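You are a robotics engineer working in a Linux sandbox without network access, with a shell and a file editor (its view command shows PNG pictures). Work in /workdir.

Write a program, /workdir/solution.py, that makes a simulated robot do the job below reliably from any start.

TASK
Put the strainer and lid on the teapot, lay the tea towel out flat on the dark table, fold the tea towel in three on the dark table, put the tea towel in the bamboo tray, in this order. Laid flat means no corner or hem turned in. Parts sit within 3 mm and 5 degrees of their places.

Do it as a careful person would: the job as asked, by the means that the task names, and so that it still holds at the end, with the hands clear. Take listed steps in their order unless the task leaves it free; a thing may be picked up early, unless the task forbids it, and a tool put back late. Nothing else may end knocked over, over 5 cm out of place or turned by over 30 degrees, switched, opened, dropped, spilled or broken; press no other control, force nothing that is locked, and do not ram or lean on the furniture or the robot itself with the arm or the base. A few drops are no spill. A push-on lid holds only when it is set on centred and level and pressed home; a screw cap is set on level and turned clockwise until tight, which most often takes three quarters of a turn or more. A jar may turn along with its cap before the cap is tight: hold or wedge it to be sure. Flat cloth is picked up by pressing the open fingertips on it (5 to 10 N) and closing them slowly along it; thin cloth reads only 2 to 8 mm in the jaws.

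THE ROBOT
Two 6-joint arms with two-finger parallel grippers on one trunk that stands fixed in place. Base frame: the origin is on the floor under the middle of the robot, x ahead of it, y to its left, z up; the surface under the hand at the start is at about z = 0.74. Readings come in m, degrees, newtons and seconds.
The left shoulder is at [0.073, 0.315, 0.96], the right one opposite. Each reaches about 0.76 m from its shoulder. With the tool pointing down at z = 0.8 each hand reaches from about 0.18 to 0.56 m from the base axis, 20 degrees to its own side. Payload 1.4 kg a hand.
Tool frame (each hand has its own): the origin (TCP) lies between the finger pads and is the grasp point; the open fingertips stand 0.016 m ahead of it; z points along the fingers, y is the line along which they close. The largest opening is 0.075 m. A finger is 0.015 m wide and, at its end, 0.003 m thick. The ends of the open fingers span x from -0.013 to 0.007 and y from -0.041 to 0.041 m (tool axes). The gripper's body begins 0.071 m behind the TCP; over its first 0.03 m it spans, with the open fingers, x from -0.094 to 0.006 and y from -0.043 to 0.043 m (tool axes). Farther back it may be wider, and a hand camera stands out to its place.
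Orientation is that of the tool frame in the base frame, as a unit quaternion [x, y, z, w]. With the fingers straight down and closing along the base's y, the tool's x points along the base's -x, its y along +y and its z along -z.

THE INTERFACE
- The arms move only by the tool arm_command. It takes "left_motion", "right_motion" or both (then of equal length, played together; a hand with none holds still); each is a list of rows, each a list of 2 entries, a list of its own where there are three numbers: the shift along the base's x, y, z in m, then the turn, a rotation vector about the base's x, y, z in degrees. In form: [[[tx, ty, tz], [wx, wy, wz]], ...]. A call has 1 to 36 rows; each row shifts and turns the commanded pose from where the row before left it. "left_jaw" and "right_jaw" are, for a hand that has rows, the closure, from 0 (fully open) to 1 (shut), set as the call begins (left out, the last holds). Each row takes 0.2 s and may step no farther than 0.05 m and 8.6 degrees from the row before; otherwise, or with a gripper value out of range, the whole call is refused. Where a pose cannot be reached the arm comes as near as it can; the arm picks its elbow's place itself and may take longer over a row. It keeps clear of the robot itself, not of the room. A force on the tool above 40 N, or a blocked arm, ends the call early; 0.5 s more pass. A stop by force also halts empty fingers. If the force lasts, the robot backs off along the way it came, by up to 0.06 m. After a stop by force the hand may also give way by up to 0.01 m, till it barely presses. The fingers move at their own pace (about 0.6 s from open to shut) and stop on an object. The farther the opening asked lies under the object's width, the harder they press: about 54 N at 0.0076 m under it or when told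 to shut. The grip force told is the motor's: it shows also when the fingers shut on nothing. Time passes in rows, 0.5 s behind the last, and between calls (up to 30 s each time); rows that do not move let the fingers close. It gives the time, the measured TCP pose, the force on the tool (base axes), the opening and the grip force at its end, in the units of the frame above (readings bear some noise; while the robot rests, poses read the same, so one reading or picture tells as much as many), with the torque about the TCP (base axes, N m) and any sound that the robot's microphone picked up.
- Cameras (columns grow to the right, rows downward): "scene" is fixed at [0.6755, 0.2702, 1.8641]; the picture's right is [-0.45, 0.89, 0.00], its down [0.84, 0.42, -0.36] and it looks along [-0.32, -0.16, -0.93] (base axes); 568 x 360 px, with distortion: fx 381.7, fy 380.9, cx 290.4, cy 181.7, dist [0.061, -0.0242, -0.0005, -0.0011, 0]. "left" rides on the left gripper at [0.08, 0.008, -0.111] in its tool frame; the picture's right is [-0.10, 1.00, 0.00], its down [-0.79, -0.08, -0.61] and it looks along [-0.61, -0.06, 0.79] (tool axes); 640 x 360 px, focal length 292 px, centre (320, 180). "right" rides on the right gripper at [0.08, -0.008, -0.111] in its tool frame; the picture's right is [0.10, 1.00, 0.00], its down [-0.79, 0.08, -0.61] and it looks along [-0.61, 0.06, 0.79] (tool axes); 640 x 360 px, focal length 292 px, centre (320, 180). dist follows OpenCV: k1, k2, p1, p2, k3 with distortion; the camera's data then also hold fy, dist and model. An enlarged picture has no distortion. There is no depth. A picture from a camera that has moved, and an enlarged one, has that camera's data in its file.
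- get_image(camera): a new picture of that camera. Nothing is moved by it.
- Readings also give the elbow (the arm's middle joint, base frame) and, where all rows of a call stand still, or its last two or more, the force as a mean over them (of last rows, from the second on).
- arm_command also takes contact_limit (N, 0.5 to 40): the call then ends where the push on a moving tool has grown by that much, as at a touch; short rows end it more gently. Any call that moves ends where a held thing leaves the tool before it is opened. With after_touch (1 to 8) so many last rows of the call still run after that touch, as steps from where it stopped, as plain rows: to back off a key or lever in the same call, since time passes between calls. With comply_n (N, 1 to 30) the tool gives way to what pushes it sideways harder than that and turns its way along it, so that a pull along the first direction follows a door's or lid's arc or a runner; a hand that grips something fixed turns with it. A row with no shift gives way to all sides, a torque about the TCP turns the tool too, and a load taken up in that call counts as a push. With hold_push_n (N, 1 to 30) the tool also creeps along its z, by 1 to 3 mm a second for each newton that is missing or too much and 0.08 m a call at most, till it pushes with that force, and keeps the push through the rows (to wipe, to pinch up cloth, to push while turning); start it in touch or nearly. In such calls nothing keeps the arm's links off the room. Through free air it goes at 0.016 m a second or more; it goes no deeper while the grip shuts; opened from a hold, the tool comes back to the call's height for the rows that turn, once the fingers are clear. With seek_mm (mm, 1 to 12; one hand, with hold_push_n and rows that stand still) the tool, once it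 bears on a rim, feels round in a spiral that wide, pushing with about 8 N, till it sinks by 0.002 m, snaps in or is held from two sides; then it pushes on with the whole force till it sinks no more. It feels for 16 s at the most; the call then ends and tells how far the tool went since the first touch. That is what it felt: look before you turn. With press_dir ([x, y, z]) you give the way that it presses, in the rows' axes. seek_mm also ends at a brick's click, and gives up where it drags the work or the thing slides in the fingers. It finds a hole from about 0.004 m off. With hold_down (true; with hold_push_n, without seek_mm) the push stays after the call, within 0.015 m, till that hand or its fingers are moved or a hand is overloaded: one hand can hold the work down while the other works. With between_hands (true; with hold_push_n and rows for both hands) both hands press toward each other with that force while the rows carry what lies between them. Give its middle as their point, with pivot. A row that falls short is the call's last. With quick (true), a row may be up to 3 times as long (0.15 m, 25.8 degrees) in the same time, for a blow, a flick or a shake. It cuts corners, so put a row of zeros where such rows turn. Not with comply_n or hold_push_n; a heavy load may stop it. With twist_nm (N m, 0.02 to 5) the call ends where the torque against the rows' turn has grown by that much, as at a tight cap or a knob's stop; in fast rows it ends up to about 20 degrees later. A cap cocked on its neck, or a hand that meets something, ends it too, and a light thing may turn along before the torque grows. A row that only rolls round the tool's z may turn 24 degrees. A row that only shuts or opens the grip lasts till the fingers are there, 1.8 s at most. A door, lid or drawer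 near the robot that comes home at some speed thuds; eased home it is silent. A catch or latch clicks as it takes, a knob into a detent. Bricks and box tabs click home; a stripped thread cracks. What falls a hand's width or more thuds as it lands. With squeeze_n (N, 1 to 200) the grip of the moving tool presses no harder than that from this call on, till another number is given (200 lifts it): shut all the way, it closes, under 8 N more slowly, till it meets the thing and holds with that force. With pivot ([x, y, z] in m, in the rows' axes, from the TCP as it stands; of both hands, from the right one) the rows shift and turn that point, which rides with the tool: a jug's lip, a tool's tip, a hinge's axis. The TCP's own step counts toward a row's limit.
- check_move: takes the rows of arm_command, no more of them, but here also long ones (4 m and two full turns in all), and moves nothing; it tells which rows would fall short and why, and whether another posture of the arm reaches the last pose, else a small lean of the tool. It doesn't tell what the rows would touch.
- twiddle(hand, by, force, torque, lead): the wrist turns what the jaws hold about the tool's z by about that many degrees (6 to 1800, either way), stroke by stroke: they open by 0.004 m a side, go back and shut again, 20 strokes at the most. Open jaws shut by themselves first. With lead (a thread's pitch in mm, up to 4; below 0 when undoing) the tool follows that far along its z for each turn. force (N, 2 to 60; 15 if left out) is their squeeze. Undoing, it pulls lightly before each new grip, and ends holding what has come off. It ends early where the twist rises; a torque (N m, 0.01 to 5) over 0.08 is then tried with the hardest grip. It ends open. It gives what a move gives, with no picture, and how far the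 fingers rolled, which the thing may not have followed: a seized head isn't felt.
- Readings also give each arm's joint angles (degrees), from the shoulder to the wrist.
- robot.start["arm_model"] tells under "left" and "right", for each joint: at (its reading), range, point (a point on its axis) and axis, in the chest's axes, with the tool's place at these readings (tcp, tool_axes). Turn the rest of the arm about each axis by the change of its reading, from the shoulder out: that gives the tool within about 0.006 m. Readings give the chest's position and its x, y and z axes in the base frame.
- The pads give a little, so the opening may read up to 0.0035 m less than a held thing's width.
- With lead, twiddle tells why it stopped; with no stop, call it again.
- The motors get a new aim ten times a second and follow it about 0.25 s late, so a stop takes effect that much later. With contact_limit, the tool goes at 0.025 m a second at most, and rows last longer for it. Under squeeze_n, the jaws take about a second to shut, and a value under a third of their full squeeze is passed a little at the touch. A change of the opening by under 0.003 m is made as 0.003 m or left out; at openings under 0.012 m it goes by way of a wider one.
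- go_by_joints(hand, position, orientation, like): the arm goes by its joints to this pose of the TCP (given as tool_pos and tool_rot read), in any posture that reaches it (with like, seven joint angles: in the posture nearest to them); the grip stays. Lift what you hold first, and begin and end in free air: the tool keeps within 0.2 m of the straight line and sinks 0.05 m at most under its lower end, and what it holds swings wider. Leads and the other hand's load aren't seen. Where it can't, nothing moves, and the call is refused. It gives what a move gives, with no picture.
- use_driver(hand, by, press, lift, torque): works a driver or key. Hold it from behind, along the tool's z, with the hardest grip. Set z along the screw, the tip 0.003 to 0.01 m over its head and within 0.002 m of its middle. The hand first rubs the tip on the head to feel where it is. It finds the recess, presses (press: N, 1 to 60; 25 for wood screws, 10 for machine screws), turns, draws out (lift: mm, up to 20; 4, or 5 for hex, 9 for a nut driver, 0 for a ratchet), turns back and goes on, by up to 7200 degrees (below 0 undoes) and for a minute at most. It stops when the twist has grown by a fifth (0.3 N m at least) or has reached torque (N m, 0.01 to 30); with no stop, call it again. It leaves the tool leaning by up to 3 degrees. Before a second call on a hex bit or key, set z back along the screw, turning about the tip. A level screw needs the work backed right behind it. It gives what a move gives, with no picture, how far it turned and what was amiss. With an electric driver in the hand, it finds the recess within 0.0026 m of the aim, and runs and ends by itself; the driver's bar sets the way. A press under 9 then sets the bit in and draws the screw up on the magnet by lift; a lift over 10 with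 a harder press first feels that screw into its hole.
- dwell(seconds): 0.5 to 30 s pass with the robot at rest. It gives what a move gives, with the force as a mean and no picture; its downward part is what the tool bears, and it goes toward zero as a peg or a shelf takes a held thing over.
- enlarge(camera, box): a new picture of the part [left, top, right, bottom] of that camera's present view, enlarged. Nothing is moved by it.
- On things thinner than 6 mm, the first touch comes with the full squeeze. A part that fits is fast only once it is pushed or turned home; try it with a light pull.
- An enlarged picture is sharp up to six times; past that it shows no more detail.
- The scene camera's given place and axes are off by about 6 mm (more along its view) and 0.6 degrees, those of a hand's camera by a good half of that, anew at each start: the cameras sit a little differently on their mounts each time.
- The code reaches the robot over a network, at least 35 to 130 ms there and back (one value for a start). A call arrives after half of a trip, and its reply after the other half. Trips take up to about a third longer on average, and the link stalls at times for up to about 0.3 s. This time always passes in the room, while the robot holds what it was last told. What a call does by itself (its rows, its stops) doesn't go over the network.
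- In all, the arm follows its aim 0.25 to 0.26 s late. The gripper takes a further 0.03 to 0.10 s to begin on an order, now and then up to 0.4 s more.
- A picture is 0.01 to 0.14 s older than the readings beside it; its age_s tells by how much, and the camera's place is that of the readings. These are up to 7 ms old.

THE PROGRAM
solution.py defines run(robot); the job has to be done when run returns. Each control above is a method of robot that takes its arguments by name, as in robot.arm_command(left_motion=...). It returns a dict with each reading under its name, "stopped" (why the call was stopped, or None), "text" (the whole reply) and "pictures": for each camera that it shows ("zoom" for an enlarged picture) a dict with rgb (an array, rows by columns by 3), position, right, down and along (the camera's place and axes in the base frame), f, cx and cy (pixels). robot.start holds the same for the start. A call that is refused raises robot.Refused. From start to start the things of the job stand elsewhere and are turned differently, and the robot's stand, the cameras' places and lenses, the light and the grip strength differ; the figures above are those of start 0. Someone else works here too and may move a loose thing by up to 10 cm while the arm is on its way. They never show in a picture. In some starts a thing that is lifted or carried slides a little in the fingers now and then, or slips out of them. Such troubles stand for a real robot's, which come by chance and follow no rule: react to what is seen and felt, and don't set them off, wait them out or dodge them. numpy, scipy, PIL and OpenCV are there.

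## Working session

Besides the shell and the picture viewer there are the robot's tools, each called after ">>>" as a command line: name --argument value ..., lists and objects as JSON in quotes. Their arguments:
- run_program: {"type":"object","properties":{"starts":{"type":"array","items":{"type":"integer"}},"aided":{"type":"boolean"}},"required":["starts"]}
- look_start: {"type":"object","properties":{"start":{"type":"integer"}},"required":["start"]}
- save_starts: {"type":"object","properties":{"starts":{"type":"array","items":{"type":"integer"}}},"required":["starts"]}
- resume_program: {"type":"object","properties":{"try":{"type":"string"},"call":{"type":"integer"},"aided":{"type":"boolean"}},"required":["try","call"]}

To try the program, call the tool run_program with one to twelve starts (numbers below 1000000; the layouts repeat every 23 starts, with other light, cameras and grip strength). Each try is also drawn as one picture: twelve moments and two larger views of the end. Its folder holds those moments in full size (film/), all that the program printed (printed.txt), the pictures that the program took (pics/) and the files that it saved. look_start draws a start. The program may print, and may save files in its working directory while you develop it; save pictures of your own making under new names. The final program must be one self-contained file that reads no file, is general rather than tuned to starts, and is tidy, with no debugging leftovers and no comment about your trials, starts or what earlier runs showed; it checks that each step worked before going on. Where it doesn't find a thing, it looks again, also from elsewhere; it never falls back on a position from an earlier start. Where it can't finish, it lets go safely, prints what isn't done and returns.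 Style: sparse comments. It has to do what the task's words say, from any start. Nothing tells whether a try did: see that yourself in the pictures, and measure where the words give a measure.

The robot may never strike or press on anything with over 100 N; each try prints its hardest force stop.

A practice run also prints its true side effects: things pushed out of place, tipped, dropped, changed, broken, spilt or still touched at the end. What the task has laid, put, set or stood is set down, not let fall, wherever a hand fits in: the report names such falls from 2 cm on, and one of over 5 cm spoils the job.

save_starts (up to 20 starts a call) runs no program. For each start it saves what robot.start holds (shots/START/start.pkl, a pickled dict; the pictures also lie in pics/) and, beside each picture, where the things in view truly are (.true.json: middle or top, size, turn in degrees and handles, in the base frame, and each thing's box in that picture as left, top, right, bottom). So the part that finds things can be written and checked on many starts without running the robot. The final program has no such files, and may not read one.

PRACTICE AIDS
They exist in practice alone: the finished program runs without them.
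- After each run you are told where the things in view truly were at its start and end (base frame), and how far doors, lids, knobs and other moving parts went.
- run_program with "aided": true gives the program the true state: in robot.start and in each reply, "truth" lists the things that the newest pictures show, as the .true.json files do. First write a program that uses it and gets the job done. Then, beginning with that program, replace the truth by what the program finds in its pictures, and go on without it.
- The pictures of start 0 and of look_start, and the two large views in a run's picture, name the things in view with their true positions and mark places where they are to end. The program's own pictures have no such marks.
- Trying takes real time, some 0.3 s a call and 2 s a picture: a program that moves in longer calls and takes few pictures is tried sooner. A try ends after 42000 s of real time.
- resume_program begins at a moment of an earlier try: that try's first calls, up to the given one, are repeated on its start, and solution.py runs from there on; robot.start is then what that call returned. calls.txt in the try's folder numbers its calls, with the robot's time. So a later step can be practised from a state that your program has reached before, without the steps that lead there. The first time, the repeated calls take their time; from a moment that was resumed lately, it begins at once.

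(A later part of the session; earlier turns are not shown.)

```bash
cd /workdir; sed -n 1,420p src/f_towel.py
```

```text
class Towel:
    """Spreads, folds and stows the towel."""

    STEPS = "lay the tea towel out flat", "fold the tea towel in three", "put the tea towel in the tray"
    HOVER = TABLE + 0.12
    RUN = 0.44
    THIRD = 0.133
    # Ways to pinch: how far in, the angle between the fingers' line and the way in, and the closure to begin with.
    FLAT = (0.015, 90, 0.5), (0.017, 65, 0.5), (0.014, 45, 0.5), (0.017, 90, 0.3)
    BUNCHED = (0.015, 90, 0.5), (0.027, 90, 0.4), (0.012, 0, 0.5), (0.02, 60, 0.3)
    # The worth of a hem of cloth folded from corner to corner: by whether it is a short one, and by its layer.
    HEMS = {(True, 1): 1.6, (True, -1): 0.2, (False, 1): 0.35, (False, -1): 0.03}

    def __init__(self, rig, room, planner):
        self.rig, self.room, self.planner = rig, room, planner
        self.grips, self.corners, self.missed, self.done = {}, {}, [], []
        self.stage, self.scoops, self.hung, self.luck = 0, 0, np.zeros(2), np.random.default_rng(1)

    def find(self):
        """The towel as it lies, with the hands out of the way; it looks again with them elsewhere."""
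        for way in range(3):
            self.planner.park(way=way)
            if shape := self.look():
                return shape
        raise Failure("the tea towel is not to be seen")

    def look(self):
        whole = self.rig.look("scene")
        if not self.grips:
            self.room.survey(whole)
        grid = Grid([0.05, -0.9], [0.95, 0.9], 0.004)
        blue = whole.sample(Colours(whole.rgb, 0.6).blue.astype(np.float32), grid.points()) > 0.5
        parts = blobs(morph(morph(blue, cv2.MORPH_CLOSE, 5), cv2.MORPH_OPEN, 2), 200)
        if not parts:
            return None
        cells = grid.place(np.argwhere(morph(parts[0], cv2.MORPH_DILATE, 10)))
        view = self.rig.close_up("scene", on_cloth(cells))
        shape = Shape(view, Grid(cells.min(0), cells.max(0), 0.001))
        if shape.area < 0.005:
            return None
        cut = shape.outline[~view.shows(on_cloth(shape.outline), 3)]
        if len(cut) < 5 or self.grips:
            return shape
        shared = on_cloth(shape.about(cut[len(cut) // 2], 0.07)[::7])
        return Shape(widened(view, self.peek(cut), shared), Grid(cells.min(0) - 0.07, cells.max(0) + 0.07, 0.001))

    def peek(self, places):
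        """A hand's picture of what lies round places at the edge of the scene camera's view."""
        hand = min(HANDS, key=lambda h: self.reach(h, places.mean(0)))
        out = places.mean(0) - self.rig.arms[hand].base
        radius, lean = np.interp(norm(out), [0.2, 0.47, 0.7], [0.22, 0.27, 0.48]), np.interp(norm(out), [0.3, 0.47], [0, 18])
        self.planner.travel({hand: self.rig.polar(hand, SIDE[hand] * bearing(out), radius, 0.98, lean)}, jaws={hand: 0})
        self.rig.sight(hand)
        return self.rig.close_up(hand, on_cloth(np.concatenate([places + 0.1 * heading(a) for a in range(0, 360, 45)])))

    def ways(self, pick, hand):
        """Ways for a hand to pinch its corner: a place, the line along which the fingers close, and their closure."""
        c = pick[hand]
        side = np.sign(left_of(c.inward) @ (pick[OTHER[hand]].tip - c.tip)) if len(pick) == 2 else 1
        return [(c.tip + inset * c.inward, heading(bearing(c.inward) + side * angle), closure)
                for inset, angle, closure in (self.FLAT if c.flat else self.BUNCHED)]

    def press(self, spots, rots):
        """Sets open fingertips on the cloth and leans on them; returns the hands that got there."""
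        rig = self.rig

        def pose(h, z):
            floor = TABLE + 0.006 * (self.room.off_tray(spots[h][0]) < 0)
            return at(spots[h][0], floor + z) - TIP * rots[h][:, 2], rots[h]

        def pressed(h):
            pos, rot = pose(h, -0.006)
            return pos - rig.arms[h].give(pos, rot, 6 * UP), rot

        rig.move({h: [pose(h, 0.022)] for h in spots}, step=0.04, jaws={h: spot[2] for h, spot in spots.items()})
        rig.settle(spots)
        hands = [h for h in spots if norm(rig.tip(h)[:2] - spots[h][0]) < 0.015]
        if hands and rig.move({h: [pose(h, 0), pressed(h)] for h in hands}, step=0.008) and len(hands) == 2:
            for h in hands:
                rig.move({h: [pressed(h)]}, step=0.008)
        return hands

    def pinch(self, pick):
        """Pinches the cloth up at each hand's corner, trying its ways in turn; lets go if one hand has no luck."""
        rig, spots, down = self.rig, {}, False
        self.corners, rounds = pick, list(zip(*(self.ways(pick, h) for h in pick)))
        for tries in rounds:
            hands = [h for h in pick if h not in self.grips]
            spots.update({h: way for h, way in zip(pick, tries) if h in hands})
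            rots, cost = self.planner.grips(spots)
            if cost > 12:
                continue
            if down:
                rig.move({h: [(rig.pos(h) + 0.015 * UP, rig.rot(h))] for h in hands}, step=0.04)
            elif self.planner.travel({h: (at(spots[h][0], self.HOVER), rots[h]) for h in hands}, jaws={h: spots[h][2] for h in hands}):
                for h in hands:
                    rig.sight(h)
            else:
                break
            down = True
            if hands := self.press({h: spots[h] for h in hands}, rots):
                rig.jaws(dict.fromkeys(hands, 1), rows=2)
            least = 0.0008 if tries is rounds[-1] else 0.00135
            self.grips.update({h: rots[h] for h in hands if rig.width(h) >= least and rig.squeeze(h) > 4.5})
            if len(self.grips) == len(pick):
                self.missed = []
                return True
        self.missed += [c.tip for h, c in pick.items() if h not in self.grips]
        if down:
            self.grips = rots
            self.release()
        return False

    def holds(self):
        return not self.rig.slipped & set(self.grips)

    def release(self):
        hands, self.grips = list(self.grips), {}
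        self.rig.jaws(dict.fromkeys(hands, 0.3))
        self.rig.settle(hands)
        self.rig.shift({h: 0.02 * UP - 0.035 * self.rig.rot(h)[:, 2] for h in hands}, step=0.025)

    def carry(self, tips, ends, **options):
        """Takes the held cloth along a path, going on after a stop unless it has slipped."""
        for _ in range(3):
            stopped = self.planner.follow(tips, ends, **options)
            if not self.holds():
                raise Mishap
            gaps = np.max([norm(np.array(points) - self.rig.tip(h)) for h, points in tips.items()], 0)
            if not stopped or gaps[-1] < 0.02:
                return
            tips = {h: points[min(gaps.argmin() + 1, len(points) - 1):] for h, points in tips.items()}
        if gaps[-1] > 0.05:
            raise Mishap

    def put_down(self):
        """Lays down whatever is still held: where it was taken if it is hardly lifted, trailed out if it hangs from one hand."""
        rig = self.rig
        lost = [h for h in self.grips if h in rig.slipped]
        if lost:
            rig.jaws(dict.fromkeys(lost, 0.3))
        self.grips = {h: rot for h, rot in self.grips.items() if h not in lost}
        low = all(rig.tip(h)[2] < TABLE + 0.14 for h in self.grips)
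        if lost and not low:
            self.planner.park(lost)
            with contextlib.suppress(Mishap):
                self.trail_out(*self.grips)
        if self.grips and low:
            self.planner.follow({h: [at(rig.tip(h), TABLE + 0.025)] for h in self.grips}, self.grips, step=0.03)
        elif self.grips and self.holds():
            spots = self.plot(list(self.grips), 0.2 * (len(self.grips) - 1), 0.2, 0.2, 0.1, range(-90, 91, 30))[0]
            self.planner.follow({h: [at(p, max(rig.tip(h)[2], TABLE + 0.1)), at(p, TABLE + 0.02)] for h, p in spots.items()}, self.grips)
        if self.grips:
            self.release()

    def stretch(self):
        """Draws the hands apart until the cloth is taut, eases off, and returns its span."""
        rig = self.rig
        rig.settle()
        while self.holds():
            line = rig.tip("left") - rig.tip("right")
            lag = (rig.aim["left"][0] - rig.aim["right"][0] - rig.reading("left")[0] + rig.reading("right")[0]) @ unit(line)
            if lag > 0.026:
                by = unit(line) * (lag - 0.004) / 2
                rig.shift({"left": -by, "right": by})
                rig.settle()
            elif norm(line) < 0.42:
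                if not rig.shift({h: SIDE[h] * 0.018 * unit(line) for h in HANDS}):
                    continue
            else:
                rig.slipped |= {h for h in HANDS if rig.width(h) < 0.0005}
            if self.holds():
                return norm(rig.tip("left") - rig.tip("right"))
        raise Mishap

    def reach(self, hand, spot, most=0.52):
        radius = norm(spot - self.rig.arms[hand].base)
        return (over(radius, most, 0.06) + over(radius, most - 0.2, 0.5) + over(-radius, -0.25, 0.06)
                + over(-spot[..., 0], -0.275, 0.025))

    def access(self, hand, spot, most=0.52):
        """The cost of pinching or letting go at a place; far out the hand leans, and needs room behind it."""
        room, out = self.room, spot - self.rig.arms[hand].base
        behind = spot - unit(out) * np.interp(norm(out), [0.42, 0.56], [0, 0.12])[..., None]
        crowding = over(-room.off_things(spot), -0.07, 0.04) + np.minimum(over(-room.off_things(behind), -0.05, 0.022), 1.5)
        return (self.reach(hand, spot, most) + crowding
                + over(-abs(room.off_tray(spot)), -0.03, 0.025) + over(-room.on_table(spot), -0.02, 0.012))

    def strain(self, pick):
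        """The cost of the hands' turns for a pick, in the easier of two ways."""
        return min(self.planner.grips({h: self.ways(pick, h)[k] for h in pick})[1] + k for k in (0, 2))

    def plot(self, hands, span, run, width, border, angles, extra=None, judge=None, taper=0.0, most=0.52):
        """The best place to lay hanging cloth: the hands' last places, and the way in which it trails."""
        room = self.room
        x, y, angle = np.meshgrid(room.near + np.arange(0.025, 0.56, 0.015), np.arange(-0.6, 0.61, 0.015), list(angles))
        middle, trail = np.c_[x.ravel(), y.ravel()], heading(angle.ravel())
        across = left_of(trail) * np.sign(trail[:, :1])
        spots = {h: middle + SIDE[h] * span / 2 * across for h in hands}
        cost = sum(self.access(h, p, most) + self.reach(h, p + trail * run, 0.7) for h, p in spots.items())
        for spot, radius, _ in room.solids():
            a, b = dot(spot - middle, trail), dot(spot - middle, across)
            gap = np.hypot(np.maximum(abs(a - run / 2) - run / 2, 0), np.maximum(abs(b) - width / 2, 0)) - radius
            cost = cost + over(-gap, -0.04, 0.025)
        keep = np.argsort(cost)[:8000]
        spots, trail = {h: p[keep] for h, p in spots.items()}, trail[keep]
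        cover = [(a * run, b * (width - 2 * a * taper)) for a in np.linspace(0, 1, 9) for b in np.linspace(-0.5, 0.5, 5)]
        cloth = middle[keep, None] + np.array(cover) @ np.stack([trail, across[keep]], 1)
        cost = cost[keep] + over(-room.on_table(cloth).min(1), -border, 0.015) + (extra(spots, trail, room.off_tray(cloth)) if extra else 0)
        least = np.inf
        for k in np.argsort(cost)[np.arange(24) ** 2 // 2]:
            place = {h: p[k] for h, p in spots.items()}, trail[k]
            if cost[k] < least and (total := cost[k] + (judge(*place) if judge else 0)) < least:
                least, best = total, place
        self.cost = least
        return best

    def flat_plot(self, span):
        """The place for laying the towel flat, away from the robot, by a short hem."""
        def extra(spots, trail, tray):
            return ((1 + trail[:, 0]) / 0.04 + over(-tray.min(1), -0.035, 0.02) + over(spots["left"][:, 0], self.room.far - 0.065, 0.02)
                    + sum(self.reach(h, p + self.RUN * trail) + 0.5 * self.access(h, p + 0.39 * trail) for h, p in spots.items()))

        def judge(spots, trail):
            return self.headroom(spots, trail)[0] + self.fit(spots, trail, self.RUN, 0.425)

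        return self.plot(HANDS, span, 0.4, 0.3, 0.025, range(156, 205, 4), extra, judge, most=0.7)

    def fit(self, spots, trail, along, height):
        """The cost of holding a short hem at a point over the trail."""
        tips = {h: at(p + along * trail, TABLE + height) for h, p in spots.items()}
        return sum(self.planner.choices(h, tips[h], tool(bearing(-trail) + SIDE[h] * 45, 20), tips[OTHER[h]])[2].min() for h in HANDS)

    def headroom(self, spots, trail):
        """The cost of letting go of a short hem at the far places, and the lowest height at which the hands fit in."""
        return min((self.fit(spots, trail, 0, z) + 70 * (z - 0.04), z) for z in (0.04, 0.055, 0.07))

    def interim_plot(self, span, run, start, border, angles, hems, taper=0.0):
        """A place where short hems, given by their ends along and to the left of the trail, are easy to take next."""
        def picks(spots, trail, hem):
            middle = (spots["left"] + spots["right"]) / 2
            a, b = (middle + p * trail + q * left_of(trail) for p, q in hem)
            along = unit(b - a)
            square = left_of(along) * np.sign(dot(left_of(along), middle + trail * run / 2 - a))[..., None]
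            return [{h: Corner(a, unit(square + along), 1, True), OTHER[h]: Corner(b, unit(square - along), 1, True)} for h in HANDS]

        def burden(pick):
            return sum(self.access(h, c.tip) + over(-self.planner.off_arm(h, c.tip, pick[OTHER[h]].tip), -0.23, 0.03)
                       for h, c in pick.items())

        def extra(spots, trail, tray):
            costs = [np.min([burden(pick) for pick in picks(spots, trail, hem)], 0) for hem in hems]
            far = sum(over(norm(p + start * trail - self.rig.arms[h].base), 0.72, 0.02) for h, p in spots.items())
            return np.min(costs, 0) + 0.5 * np.minimum(np.max(costs, 0), 6) + (tray < 0).mean(1) + far

        def judge(spots, trail):
            return self.strain(min((pick for hem in hems for pick in picks(spots, trail, hem)), key=burden))

        return self.plot(HANDS, span, run, span + 0.03, border, angles, extra, judge, taper)

    def turned(self, inward):
        """The hands' turns that keep each pinch as it was made when the way into the cloth changes."""
        return {h: turn([0, 0, bearing(inward[h]) - bearing(self.corners[h].inward)]) @ rot for h, rot in self.grips.items()}

    def pitched(self, way, lean):
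        """The same for cloth that leads one way from all hands, with the fingers leaning that way."""
        return {h: turn(at(-lean * left_of(way), 0)) @ rot for h, rot in self.turned(dict.fromkeys(self.grips, way)).items()}

    def sweep(self, spots, trail, way, ends, **options):
        """Carries the cloth through points given by distance along the trail and height."""
        self.carry({h: [at(p + trail * a, TABLE + z) for a, z in way] for h, p in spots.items()}, ends, **options)

    def lay(self, spots, trail, length, drag, ends, floor=0.0):
        """Lowers hanging cloth while drawing it along, and lets go."""
        self.sweep(spots, trail, [(length + drag, length + 0.03 + floor)], ends)
        self.rig.call("dwell", seconds=0.8)
        way = np.array([(length + drag - 0.08, length - 0.03), (drag + 0.07, 0.07), (0.03, 0.04), (0, 0.008)])
        self.sweep(spots, trail, way + [0, floor], ends, step=0.04)
        self.release()

    def hang(self, middle, trail, apart, ends):
        """Lifts the towel clear of the table between the hands, and returns its span."""
        across = left_of(trail) * np.sign(trail[0])
        self.carry({h: [at(self.rig.tip(h), TABLE + 0.1)] + [at(middle + SIDE[h] * apart / 2 * across, TABLE + z) for z in (0.36, 0.44)]
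                    for h in HANDS}, ends, ease=3)
        return self.stretch()

    def lay_flat(self, span, ends):
        """Lays the towel, hanging near the robot by a short hem, out as far as it goes."""
        spots, trail = self.flat_plot(span)
        self.sweep(spots, trail, [(self.RUN, 0.425)], ends, ease=3)
        way = np.array([(0.91, 0.385), (0.63, 0.29), (0.31, 0.185), (0.11, 0.095), (0, self.headroom(spots, trail)[1])]) * [self.RUN, 1]
        self.sweep(spots, trail, way, ends, step=0.04, ease=3)
        self.release()

    def lay_end(self, span):
        """Lays the hem that hangs free where both hands can take it from behind, and the rest in pleats."""
        spots, trail = self.interim_plot(span, 0.21, 0.31, 0.025, range(-40, 41, 8), [((0.21, 0.145), (0.21, -0.145))])
        ends = self.turned({h: trail - SIDE[h] * left_of(trail) for h in HANDS})
        self.sweep(spots, trail, [(0.31, 0.43)], ends, ease=5)
        way = [(0.24, 0.37), (0.09, 0.3), (0, 0.26), (0.01, 0.19), (0.11, 0.11), (0.06, 0.06), (0, 0.02)]
        self.sweep(spots, trail, way, ends, step=0.04, ease=2)
        self.release()

    def lay_peaks(self, span, top):
        """Lays the towel folded from corner to corner; top is the side of the upper layer's short hem, or 0 if that isn't known."""
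        hems = [((0, s * span / 2), (0.22, s * (span / 2 - 0.15))) for s in (1, -1) if s != -top]
        angles = [*range(-40, 41, 10)] + [*range(140, 221, 10)] * abs(top)
        spots, trail = self.interim_plot(span, 0.26, 0.34, 0.015, angles, hems, 0.15)
        self.lay(spots, trail, 0.23, 0.11, self.turned({h: spots[OTHER[h]] - spots[h] for h in HANDS}))

    def trail_out(self, hand):
        """Hangs the towel by one corner and trails it out on the table."""
        def extra(spots, trail, tray):
            tail = spots[hand] + trail * 0.48
            return self.access(OTHER[hand], tail) + self.reach(hand, tail, 0.61) + 0.5 * (tray < 0).mean(1)

        spots, trail = self.plot([hand], 0, 0.55, 0.2, 0.05, -SIDE[hand] * np.arange(45, 136, 15), extra)
        ends, tip, self.hung = self.turned({hand: trail}), self.rig.tip(hand), spots[hand]
        start = spots[hand] + trail * 0.55
        self.carry({hand: [at(tip, max(tip[2], TABLE + 0.15)), at((tip[:2] + start) / 2, TABLE + 0.45)]}, ends)
        self.lay(spots, trail, 0.47, 0.08, ends)

    def spread(self, behind, top):
        """Hangs the towel between the two held corners, feels which they are, and lays it down."""
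        apart = min(norm(self.corners["left"].tip - self.corners["right"].tip) - 0.05, 0.38)
        spots, trail = self.flat_plot(min(apart, 0.27))
        ends = self.turned({h: (trail if behind else -trail) + SIDE[h] * left_of(trail) for h in HANDS})
        ends = {h: turn(at(40 * behind * left_of(trail), 0)) @ rot for h, rot in ends.items()}
        along = self.RUN if behind and all(c.flat for c in self.corners.values()) else 0.33
        span = self.hang((spots["left"] + spots["right"]) / 2 + along * trail, trail, apart, ends)
        if span < 0.33 and behind:
            self.lay_flat(span, ends)
        elif span < 0.33:
            self.lay_end(span)
        elif span < 0.415:
            hems = [((0, s * span / 2), (0.27, s * span / 2)) for s in (1, -1)]
            spots, trail = self.interim_plot(span, 0.37, 0.37, 0.06, range(-50, 51, 10), hems)
            self.lay(spots, trail, 0.29, 0.08, self.turned({h: trail - SIDE[h] * left_of(trail) for h in HANDS}), 0.025)
        else:
            self.lay_peaks(span, top)

    def worth(self, shape, a, b):
        """How much hanging the towel between a left and a right corner should open it."""
        apart, trust = norm(a.tip - b.tip), a.trust * b.trust
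        if a.layer or b.layer:
            return 0 if a.layer and b.layer else trust * self.HEMS[apart < 0.33, a.layer + b.layer]
        behind = shape.behind(a, b)
        astride = np.interp(min((behind > 0.02).sum(), (behind < -0.02).sum()) * shape.grid.cell ** 2, [0.0003, 0.0015], [0, 1])
        crumpled = np.interp(shape.area, [0.048, 0.058], [1, 0])
        if apart > 0.44 or any(c.layer for c in shape.corners):
            return trust * (0.3 + 0.4 * max(crumpled, astride * (shape.area < 0.09))) * (1, 1.7, 1.3)[shape.top_side(a, b)]
        if apart > 0.33:
            _, _, length, width = shape.box()
            twisted = astride * (shape.area < min(0.064, 0.8 * length * width))
            return max(trust, 0.35 * crumpled * (apart > 0.93 * length)) * (0.1 + 0.65 * max(crumpled, twisted))
        if not (0.245 < apart < 0.32 and shape.hemmed(a, b)):
            short = np.interp(apart, [0.19, 0.245, 0.25], [0.4 * crumpled, crumpled, 1])
            return 0.8 * trust * short * (1 - 0.7 * astride * (1 - crumpled)) * (0.5 if shape.area > 0.095 else 1)
        if a.flat and b.flat:
            return 3.0 if behind.mean() > 0 else 1.6
        return 0.5 if shape.area > 0.095 else 1.5 * min(trust / 0.7, 1) * (1 if shape.twist(*((b, a) if a.flat else (a, b))) < 42 else 0.2)

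    def options(self, shape):
        """Corners for one hand or for both, with their worth."""
        corners = [c for c in shape.corners if c.trust > 0.6 or shape.area < 0.085]
        if shape.area > 0.07 and not any(c.layer for c in corners):
            corners += [c for c in shape.box_corners() if all(norm(c.tip - d.tip) > 0.03 for d in corners)]
        extent = norm(shape.hull - shape.middle).max()
        for h in HANDS:
            edge = shape.outline[self.access(h, shape.outline).argmin()]
            for c in corners + [Corner(edge, unit(shape.about(edge, 0.04).mean(0) - edge), 0, False)]:
                worth = (0.14 + 0.2 * abs(c.layer)) * c.trust + 0.18 * (norm(c.tip - shape.middle) / extent) ** 2
                yield worth * np.interp(shape.area, [0.035, 0.06], [1, 0.2]) * (0.4 if norm(c.tip - self.hung) < 0.06 else 1), {h: c}
        for a, b in itertools.permutations(corners, 2):
            if shape.area > 0.027 and norm(a.tip - b.tip) > 0.18 and a.tip[1] > b.tip[1] - 0.08:
                yield self.worth(shape, a, b), {"left": a, "right": b}

    @staticmethod
    def kind(shape, pick):
        """One corner, or two that span a short hem (taken from before or behind), a long hem or a diagonal."""
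        size = int(np.digitize(norm(np.ptp([c.tip for c in pick.values()], axis=0)), [0.1, 0.33, 0.44]))
        return size, size == 1 and bool(shape.behind(*pick.values()).mean() > 0)

    def choose(self, shape):
        """The most promising corners; a kind of step that was just repeated counts for less."""
        def merit(worth, pick):
            repeats = len(list(itertools.takewhile(self.kind(shape, pick).__eq__, self.done[::-1])))
            burden = sum(0.2 * self.access(h, c.tip + 0.015 * c.inward) + 0.7 * sum(norm(c.tip - p) < 0.04 for p in self.missed)
                         for h, c in pick.items())
            return np.log(worth + 1e-4) - 0.5 * repeats - burden + self.luck.normal(0, 0.07)

        most, best = -np.inf, None
        for value, pick in sorted(((merit(*option), option[1]) for option in self.options(shape)), key=lambda o: -o[0]):
            if value > most and (value := value - (self.strain(pick) / 8) ** 2) > most:
                most, best = value, pick
        return best

    def open_up(self, shape):
        pick = self.choose(shape)
        if self.pinch(pick):
            self.done.append(self.kind(shape, pick))
            self.spread(self.done[-1][1], shape.top_side(*pick.values())) if len(pick) == 2 else self.trail_out(*pick)

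    def fold(self, shape):
        """Lifts the near hem and lays the towel back and forth in three layers, a finger's room from the tray."""
        room, axis = self.room, shape.box()[1]
        corners = {h: Corner(tip, unit(axis - SIDE[h] * left_of(axis)), 1, True) for h, tip in shape.ends(-axis).items()}
        if not self.pinch(corners):
            return
        half = norm(corners["left"].tip - corners["right"].tip) / 2 - 0.014
        middle = (corners["left"].tip + corners["right"].tip) / 2 + 0.011 * axis
        middle = middle + axis * (max(room.near, 0.25) + 0.02 - middle[0])
        spare = room.off_things(middle + 0.146 * left_of(axis) + np.linspace(0, 0.2, 9)[:, None] * axis).min() - 0.03
        middle = middle + left_of(axis) * np.clip(min((0.045 - room.off_tray(shape.outline).min()) / 0.6, spare), 0, 0.05)
        self.sweep({h: middle + SIDE[h] * half * left_of(axis) for h in HANDS}, axis, [(0.01, 0.06), (0, 0.245)], self.grips, step=0.035)
        shape = self.look()
        if shape is None:
```

```bash
cd /workdir; sed -n 420,520p src/f_towel.py; cat src/z_run.py; cat src/e_shape.py
```

```text
        if shape is None:
            raise Mishap
        far = shape.ends(axis)
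        across = unit(far["left"] - far["right"])
        if abs(norm(far["left"] - far["right"]) - 0.29) > 0.03:
            raise Mishap
        hem = {h: (far["left"] + far["right"]) / 2 + SIDE[h] * half * across for h in HANDS}
        way = [(self.THIRD - 0.01, 0.255), (-0.02, 0.115), (0.02, 0.1), (self.THIRD - 0.04, 0.045), (self.THIRD - 0.011, 0.018)]
        self.sweep(hem, left_of(across), way, self.grips, step=0.03)
        self.release()

    def lies_ready(self, shape):
        """Whether flat cloth lies free on the table, with its near hem within reach of both hands."""
        room, axis = self.room, shape.box()[1]
        free = min(room.on_table(shape.hull).min(), room.off_tray(shape.outline).min(), room.off_things(shape.outline).min())
        return free > 0 and axis[0] > 0.9 and all(self.access(h, tip + 0.012 * axis) < 2.5 for h, tip in shape.ends(-axis).items())

    def folded(self, shape, fill=0.87):
        _, _, length, width = shape.box()
        return 0.265 < length < 0.325 and 0.122 < width < 0.168 and shape.area > fill * length * width

    def stowed(self, shape):
        return self.folded(shape, 0.8) and self.room.off_tray(shape.hull).max() < 0.002

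    def scoop(self, end, axis):
        """Slides the right hand's lower finger under an end of the folded towel; whether it then holds all layers."""
        rig, hand = self.rig, "right"
        level, gap = tool(bearing(axis) - 90), self.room.off_tray(end)
        back, tilt = np.interp(gap, [0.015, 0.03], [0.007, 0.014]), np.interp(gap, [0.02, 0.052], [20, 45])

        def pose(along, z, tilt, force=0):
            rot = turn(at(-tilt * left_of(axis), 0)) @ level
            pos = at(end + along * axis, TABLE + z) + rot @ [0, 0.033 * np.sign(rot[2, 1]), -TIP]
            return pos - rig.arms[hand].give(pos, rot, force * UP), rot

        pos, rot = pose(-back, 0.09, tilt)
        if not self.planner.travel({hand: (pos + TIP * rot[:, 2], rot)}, jaws={hand: 0.2}):
            return False
        rig.sight(hand)
        rig.move({hand: [pose(-back, 0.026, tilt)]}, step=0.04)
        rig.settle([hand])
        rig.move({hand: [pose(-back, 0, tilt), pose(-back, -0.006, tilt, 1)]}, step=0.008)
        under = [pose(0, -0.006, max(tilt, 32), 1), pose(0.035, -0.006, 45, 1)]
        rig.move({hand: under}, step=0.005, swing=3, hold_push_n=1, press_dir=[0, 0, -1])
        rig.settle([hand])
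        rig.jaws({hand: 1}, rows=2)
        self.grips, self.corners = {hand: level}, {hand: Corner(end, axis, 1, False)}
        self.snap('pinched')
        if rig.width(hand) > (0.0026 if self.scoops < 3 else 0.0012):
            return True
        self.slide_out(axis, 0.035 + back / 2, 0.2)
        return False

    def slide_out(self, axis, distance, closure):
        """Opens the right hand and draws its finger out from under the cloth."""
        self.grips = {}
        self.rig.jaws({"right": closure})
        self.rig.settle(["right"])
        self.rig.shift({"right": at(-distance * axis, 0.004)}, step=0.01)
        self.rig.shift({"right": 0.05 * UP})

    def stow(self, shape):
        """Hangs the folded towel by one end and lays it along the tray."""
        middle, axis, length, _ = shape.box()
        axis = axis * np.sign(axis[1])
        end, self.scoops = middle - axis * length / 2, self.scoops + 1
        if not self.scoop(end, axis):
            return
        centre, trail, _ = self.room.tray
        top, spots = end + 0.09 * axis + [0.03, 0], {"right": centre - 0.108 * trail}
        self.sweep({"right": end}, axis, [(0.03, 0.08), (0.07, 0.2)], self.pitched(axis, 15), step=0.035)
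        self.carry({"right": [at(top, TABLE + 0.33)]}, self.pitched(unit(top - self.rig.arms["right"].base), 45), step=0.035)
        self.sweep(spots, trail, [(0.32, 0.32)], self.pitched(trail, 45))
        self.rig.call("dwell", seconds=0.8)
        self.snap('hung')
        way = [(0.32, 0.28), (0.24, 0.225), (0.12, 0.13), (0.04, 0.05), (0, 0.016)]
        self.sweep(spots, trail, way, self.pitched(trail, 0), step=0.03)
        self.slide_out(trail, 0.02, 0.7)

    def finish(self, seconds):
        """Does whichever step the towel's state calls for, until it lies folded in the tray."""
        end, tried_fold = self.rig.state["t"] + seconds, False
        while self.rig.state["t"] < end:
            shape = self.find()
            try:
                if tried_fold and self.stowed(shape):
                    self.stage = 3
                    return
                if tried_fold and self.folded(shape) and self.scoops < 5 and self.room.off_tray(shape.middle) > 0:
                    self.stage = 2
                    self.stow(shape)
                elif tried_fold := shape.faults() == [] and self.lies_ready(shape):
                    self.stage, self.scoops = 1, 0
                    self.fold(shape)
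                else:
                    self.stage = 0
                    self.open_up(shape)
            except Mishap:
                self.put_down()
        raise Failure("the tea towel has taken too long")


def look_round(rig, room):
    """Surveys the table, with the hands in other places until the teapot and the tray are both seen."""
    for way in range(6):
        rig.rise(way)
        room.survey(rig.look("scene"))
        if room.pot is not None and room.tray is not None:
            return
    raise Failure("the teapot or the tray is not to be seen")


def run(robot):
    rig, room = Rig(robot), Room()
    planner = Planner(rig, room)
    teapot, towel = Teapot(rig, room, planner), Towel(rig, room, planner)
    try:
        look_round(rig, room)
        rig.calibrate()
        teapot.close()
        towel.finish(1800)
        if not teapot.still_closed():
            teapot.close()
            planner.park()
        print("Done: the teapot is closed and the folded tea towel lies in the tray.")
    except (Failure, Mishap, robot.Refused) as reason:
        with contextlib.suppress(Mishap, robot.Refused):
            teapot.put_down()
            towel.put_down()
        undone = [f"put the {part.name} on the teapot" for part in teapot.PARTS if part.name not in teapot.placed]
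        print(f"Stopped: {str(reason) or 'a move went wrong'}. Not done:", "; ".join(undone + list(towel.STEPS[towel.stage:])))


Corner = collections.namedtuple("Corner", "tip inward trust flat layer", defaults=[0])


class Shape:
    """The towel as seen from above: its outline, and the corners that stick out."""

    PERIOD, STRIPE = 0.0424, 0.0175

    def __init__(self, view, grid):
        self.grid = grid
        points = grid.points(TABLE + 0.003)
        colours = Colours(view.rgb, 0.6)
        blue = view.sample(morph(colours.blue, cv2.MORPH_OPEN, 1).astype(np.float32), points) > 0.5
        near = cv2.distanceTransform((~blue).astype(np.uint8), cv2.DIST_L2, 5) * grid.cell < 0.017
        pale = view.sample(white_or_blue(colours).astype(np.float32), points) > 0.5
        parts = blobs(morph(morph(near & pale, cv2.MORPH_OPEN, 1), cv2.MORPH_CLOSE, 2))
        self.mask = ndimage.binary_fill_holes(parts[0]) if parts else np.zeros(grid.shape, bool)
        self.area = self.mask.sum() * grid.cell ** 2
        if not parts:
            return
        warm = view.sample(colours.warm, points)
        white, dark = np.percentile(warm[self.mask], [88, 6])
        self.dye = np.clip((white - warm) / (white - dark), 0, 1).astype(np.float32)
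        contour = cv2.findContours(self.mask.astype(np.uint8), cv2.RETR_EXTERNAL, cv2.CHAIN_APPROX_NONE)[0][0]
        self.outline = grid.place(contour[:, 0, ::-1])
        self.hull = self.outline[cv2.convexHull(self.outline.astype(np.float32), returnPoints=False)[:, 0]]
        self.cells = grid.place(np.argwhere(self.mask))
        self.middle = self.cells.mean(0)

    def about(self, point, radius):
        return self.cells[norm(self.cells - point) < radius]

    def weave(self, t):
        return np.clip(0.5 + (self.STRIPE / 2 - abs(t % self.PERIOD - self.PERIOD / 2)) / 0.004, 0, 1) / 2

    def likeness(self, tip, inward):
        """How well a free corner of the woven pattern fits near a tip (0 to 1), with its place and bisector."""
        ab = Grid([-0.0051, -0.0051], [0.035, 0.035], 0.0026).points()[..., :2].reshape(-1, 2) + 0.0012
        inside = ab.min(1) > 0
        dye = self.weave(ab).sum(1)
        weight = np.exp(-norm(ab) / 0.02)
        cover = blur(self.mask, 0.7)

        def misfit(v):
            hems = heading(v[..., 2:4]) * v[..., 4:6, None]
            p = v[..., None, :2] / 1000 + ab @ hems
            seen = self.grid.read(cover, p)
            wrong = np.where(inside, seen * (2 * (self.grid.read(self.dye, p) - dye)) ** 2 + (1 - seen) ** 2, seen ** 2)
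            warp = ((v[..., 3] - v[..., 2] - 90) / 130) ** 2 + 0.5 * ((v[..., 4:6] - 1) ** 2).sum(-1)
            return np.minimum(wrong, 1) @ weight / weight.sum() + warp

        best = np.r_[tip * 1000, bearing(inward) - 45, bearing(inward) + 45, 1, 1]
        spread = np.array([3, 3, 18, 18, 0.08, 0.08])
        draw = np.random.default_rng(0)
        for _ in range(9):
            trials = best + draw.normal(size=(150, 6)) * spread
            elite = trials[np.argsort(misfit(trials))[:12]]
            best, spread = elite.mean(0), 0.5 * elite.std(0) + 0.45 * spread
        return 1 - float(misfit(best)), best[:2] / 1000, heading(best[2:4].mean())

    def share(self, radius):
        """For each point of the outline, the part of a disc about it that is cloth."""
        kernel = disc(int(radius / self.grid.cell)).astype(np.float32)
        return self.grid.read(cv2.filter2D(self.mask.astype(np.float32), -1, kernel / kernel.sum()), self.outline)

    def corners(self):
        """Points that stick out, each with the way into the cloth and the chance that it is a true corner."""
        wide, close = self.share(0.016), self.share(0.006)
        found = []
        for k in np.argsort(wide):
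            tip = self.outline[k]
            around = norm(self.outline - tip) < 0.008
            if wide[k] > 0.43 or wide[k] > wide[around].min() or any(norm(tip - c.tip) < 0.016 for c in found):
                continue
            inward = unit(self.about(tip, 0.03).mean(0) - tip)
            like, place, bisector = self.likeness(tip, inward)
            like -= 0.6 * max(0, close[around].min() - 0.36)
            white = 1 - np.clip(2 * self.grid.read(self.dye, self.about(tip, 0.008)).mean(), 0, 1)
            narrow = np.clip((0.3 - len(self.about(tip, 0.04)) * self.grid.cell ** 2 / (np.pi * 0.04 ** 2)) / 0.15, 0, 1)
            trust = max(np.clip((like - 0.78) / 0.18, 0, 1), 0.1 + (0.2 + 0.45 * white) * narrow)
            found.append(Corner(place, bisector, trust, True) if like > 0.9 else Corner(tip, inward, trust, False))
        return found and self.layered(found)

    def hemmed(self, a, b):
        """Whether one straight hem runs between two corners, of which at least one lies flat."""
        gaps = norm(np.linspace(a.tip, b.tip, 20)[:, None] - self.outline[::2]).min(1)
        along = unit(b.tip - a.tip)
        square = all(abs(abs(c.inward @ along) - 0.7) < 0.2 for c in (a, b) if c.flat)
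        return (a.flat or b.flat) and square and gaps.max() < 0.015

    def behind(self, left, right):
        """How far each cell lies on the robot's side of the line between two hands' corners."""
        return (self.cells - left.tip) @ left_of(unit(left.tip - right.tip))

    def twist(self, a, b):
        """How far the weave on top, well inside a short hem, is turned from that hem; 180 is the most."""
        along = unit(b.tip - a.tip)
        probe = a.tip + 0.2 * along + 0.17 * left_of(along) * np.sign(left_of(along) @ (self.middle - a.tip))
        inside = (norm(self.grid.points()[..., :2] - probe) < 0.04) & morph(self.mask, cv2.MORPH_ERODE, 4)
        slope = np.tensordot([1, 1j], np.gradient(blur(self.dye, 1.5)), 1)[inside] / complex(*along)
        return abs(np.angle((slope ** 4 / (abs(slope) ** 2 + 1e-9)).sum(), deg=True))

    def layered(self, corners):
        """The corners as they are judged together; on cloth folded from corner to corner, the other two get their layer."""
        ends = max(itertools.product(corners, repeat=2), key=lambda pair: norm(pair[0].tip - pair[1].tip))
        span, across = norm(ends[0].tip - ends[1].tip), left_of(unit(ends[0].tip - ends[1].tip))
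        across = across * np.sign(across @ (self.middle - ends[0].tip))
        overhang = ((self.cells - ends[0].tip) @ across < -0.04).sum() * self.grid.cell ** 2
        if span < 0.4 or not 0.048 < self.area < 0.095 or overhang > 0.004:
            return [c._replace(trust=max(c.trust, 0.8)) if any(norm(c.tip - d.tip) > 0.44 for d in corners) else c for c in corners]
        found, peaks = [], {}
        for c in corners:
            near, far = sorted(ends, key=lambda end: norm(c.tip - end.tip))
            gap, height = norm(c.tip - near.tip), (c.tip - near.tip) @ across
            if gap < 0.05:
                found.append(c._replace(trust=max(c.trust, 0.3 if gap else np.interp(span, [0.4, 0.46], [0.5, 0.95]))))
            elif c.flat or height > 0.13 and norm(c.tip - far.tip) > 0.34:
                peak = c._replace(trust=max(c.trust, np.interp(height, [0.13, 0.21], [0.2, 0.8])))
                peaks.setdefault(near is ends[0], []).append((peak, self.twist(near, peak)))
        peaks = [max(side, key=lambda peak: peak[0].trust) for side in peaks.values()]
        limit = np.mean([twist for _, twist in peaks]) if len(peaks) == 2 and min(c.trust for c, _ in peaks) > 0.5 else 42
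        return found + [c._replace(layer=1 if twist < limit else -1) for c, twist in peaks]

    def top_side(self, left, right):
        """Seen from a fold between two corners: 1 if the upper layer's short hem is, or will be, on the left, -1 on the right, else 0."""
        behind = self.behind(left, right)
        if min(behind.max(), -behind.min()) > 0.13:
            far = self.cells[behind.argmin()]
            return int(np.sign(norm(far - right.tip) - norm(far - left.tip)))
        side = left_of(self.middle - (left.tip + right.tip) / 2)
        return int(np.sign(sum(c.trust * c.layer * np.sign(side @ (c.tip - self.middle)) for c in self.corners)))

    def extreme(self, direction):
        return self.hull[np.argmax(self.hull @ direction)]

    def ends(self, axis):
        """The left and the right corner at the end to which the axis points."""
        return {h: self.extreme(axis + SIDE[h] * left_of(axis) * np.sign(axis[0])) for h in HANDS}

    def box_corners(self):
        axis = self.box()[1]
        ways = [unit(a * axis + b * left_of(axis)) for a in (1, -1) for b in (1, -1)]
        return [Corner(self.extreme(way), -way, 0.6, False) for way in ways]

    def faults(self):
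        """For cloth that lies nearly flat, the corners that are turned in; None if it is far from flat."""
        _, _, length, width = self.box()
        if self.area < 0.112 or not (0.395 < length < 0.445 and 0.28 < width < 0.325):
            return None
        good = [c.tip for c in self.corners if c.flat]
        faults = [c for c in self.box_corners() if not any(norm(c.tip - tip) < 0.01 for tip in good)]
        return faults if faults or self.area > 0.96 * cv2.contourArea(self.hull.astype(np.float32)) else None

    def box(self):
        """The tightest rectangle round the cloth: middle, long axis, length and width."""
        middle, size, angle = cv2.minAreaRect(self.hull.astype(np.float32))
        axis = heading(angle if size[0] > size[1] else angle + 90)
        return np.array(middle), axis * np.sign(axis[0]), max(size), min(size)
```

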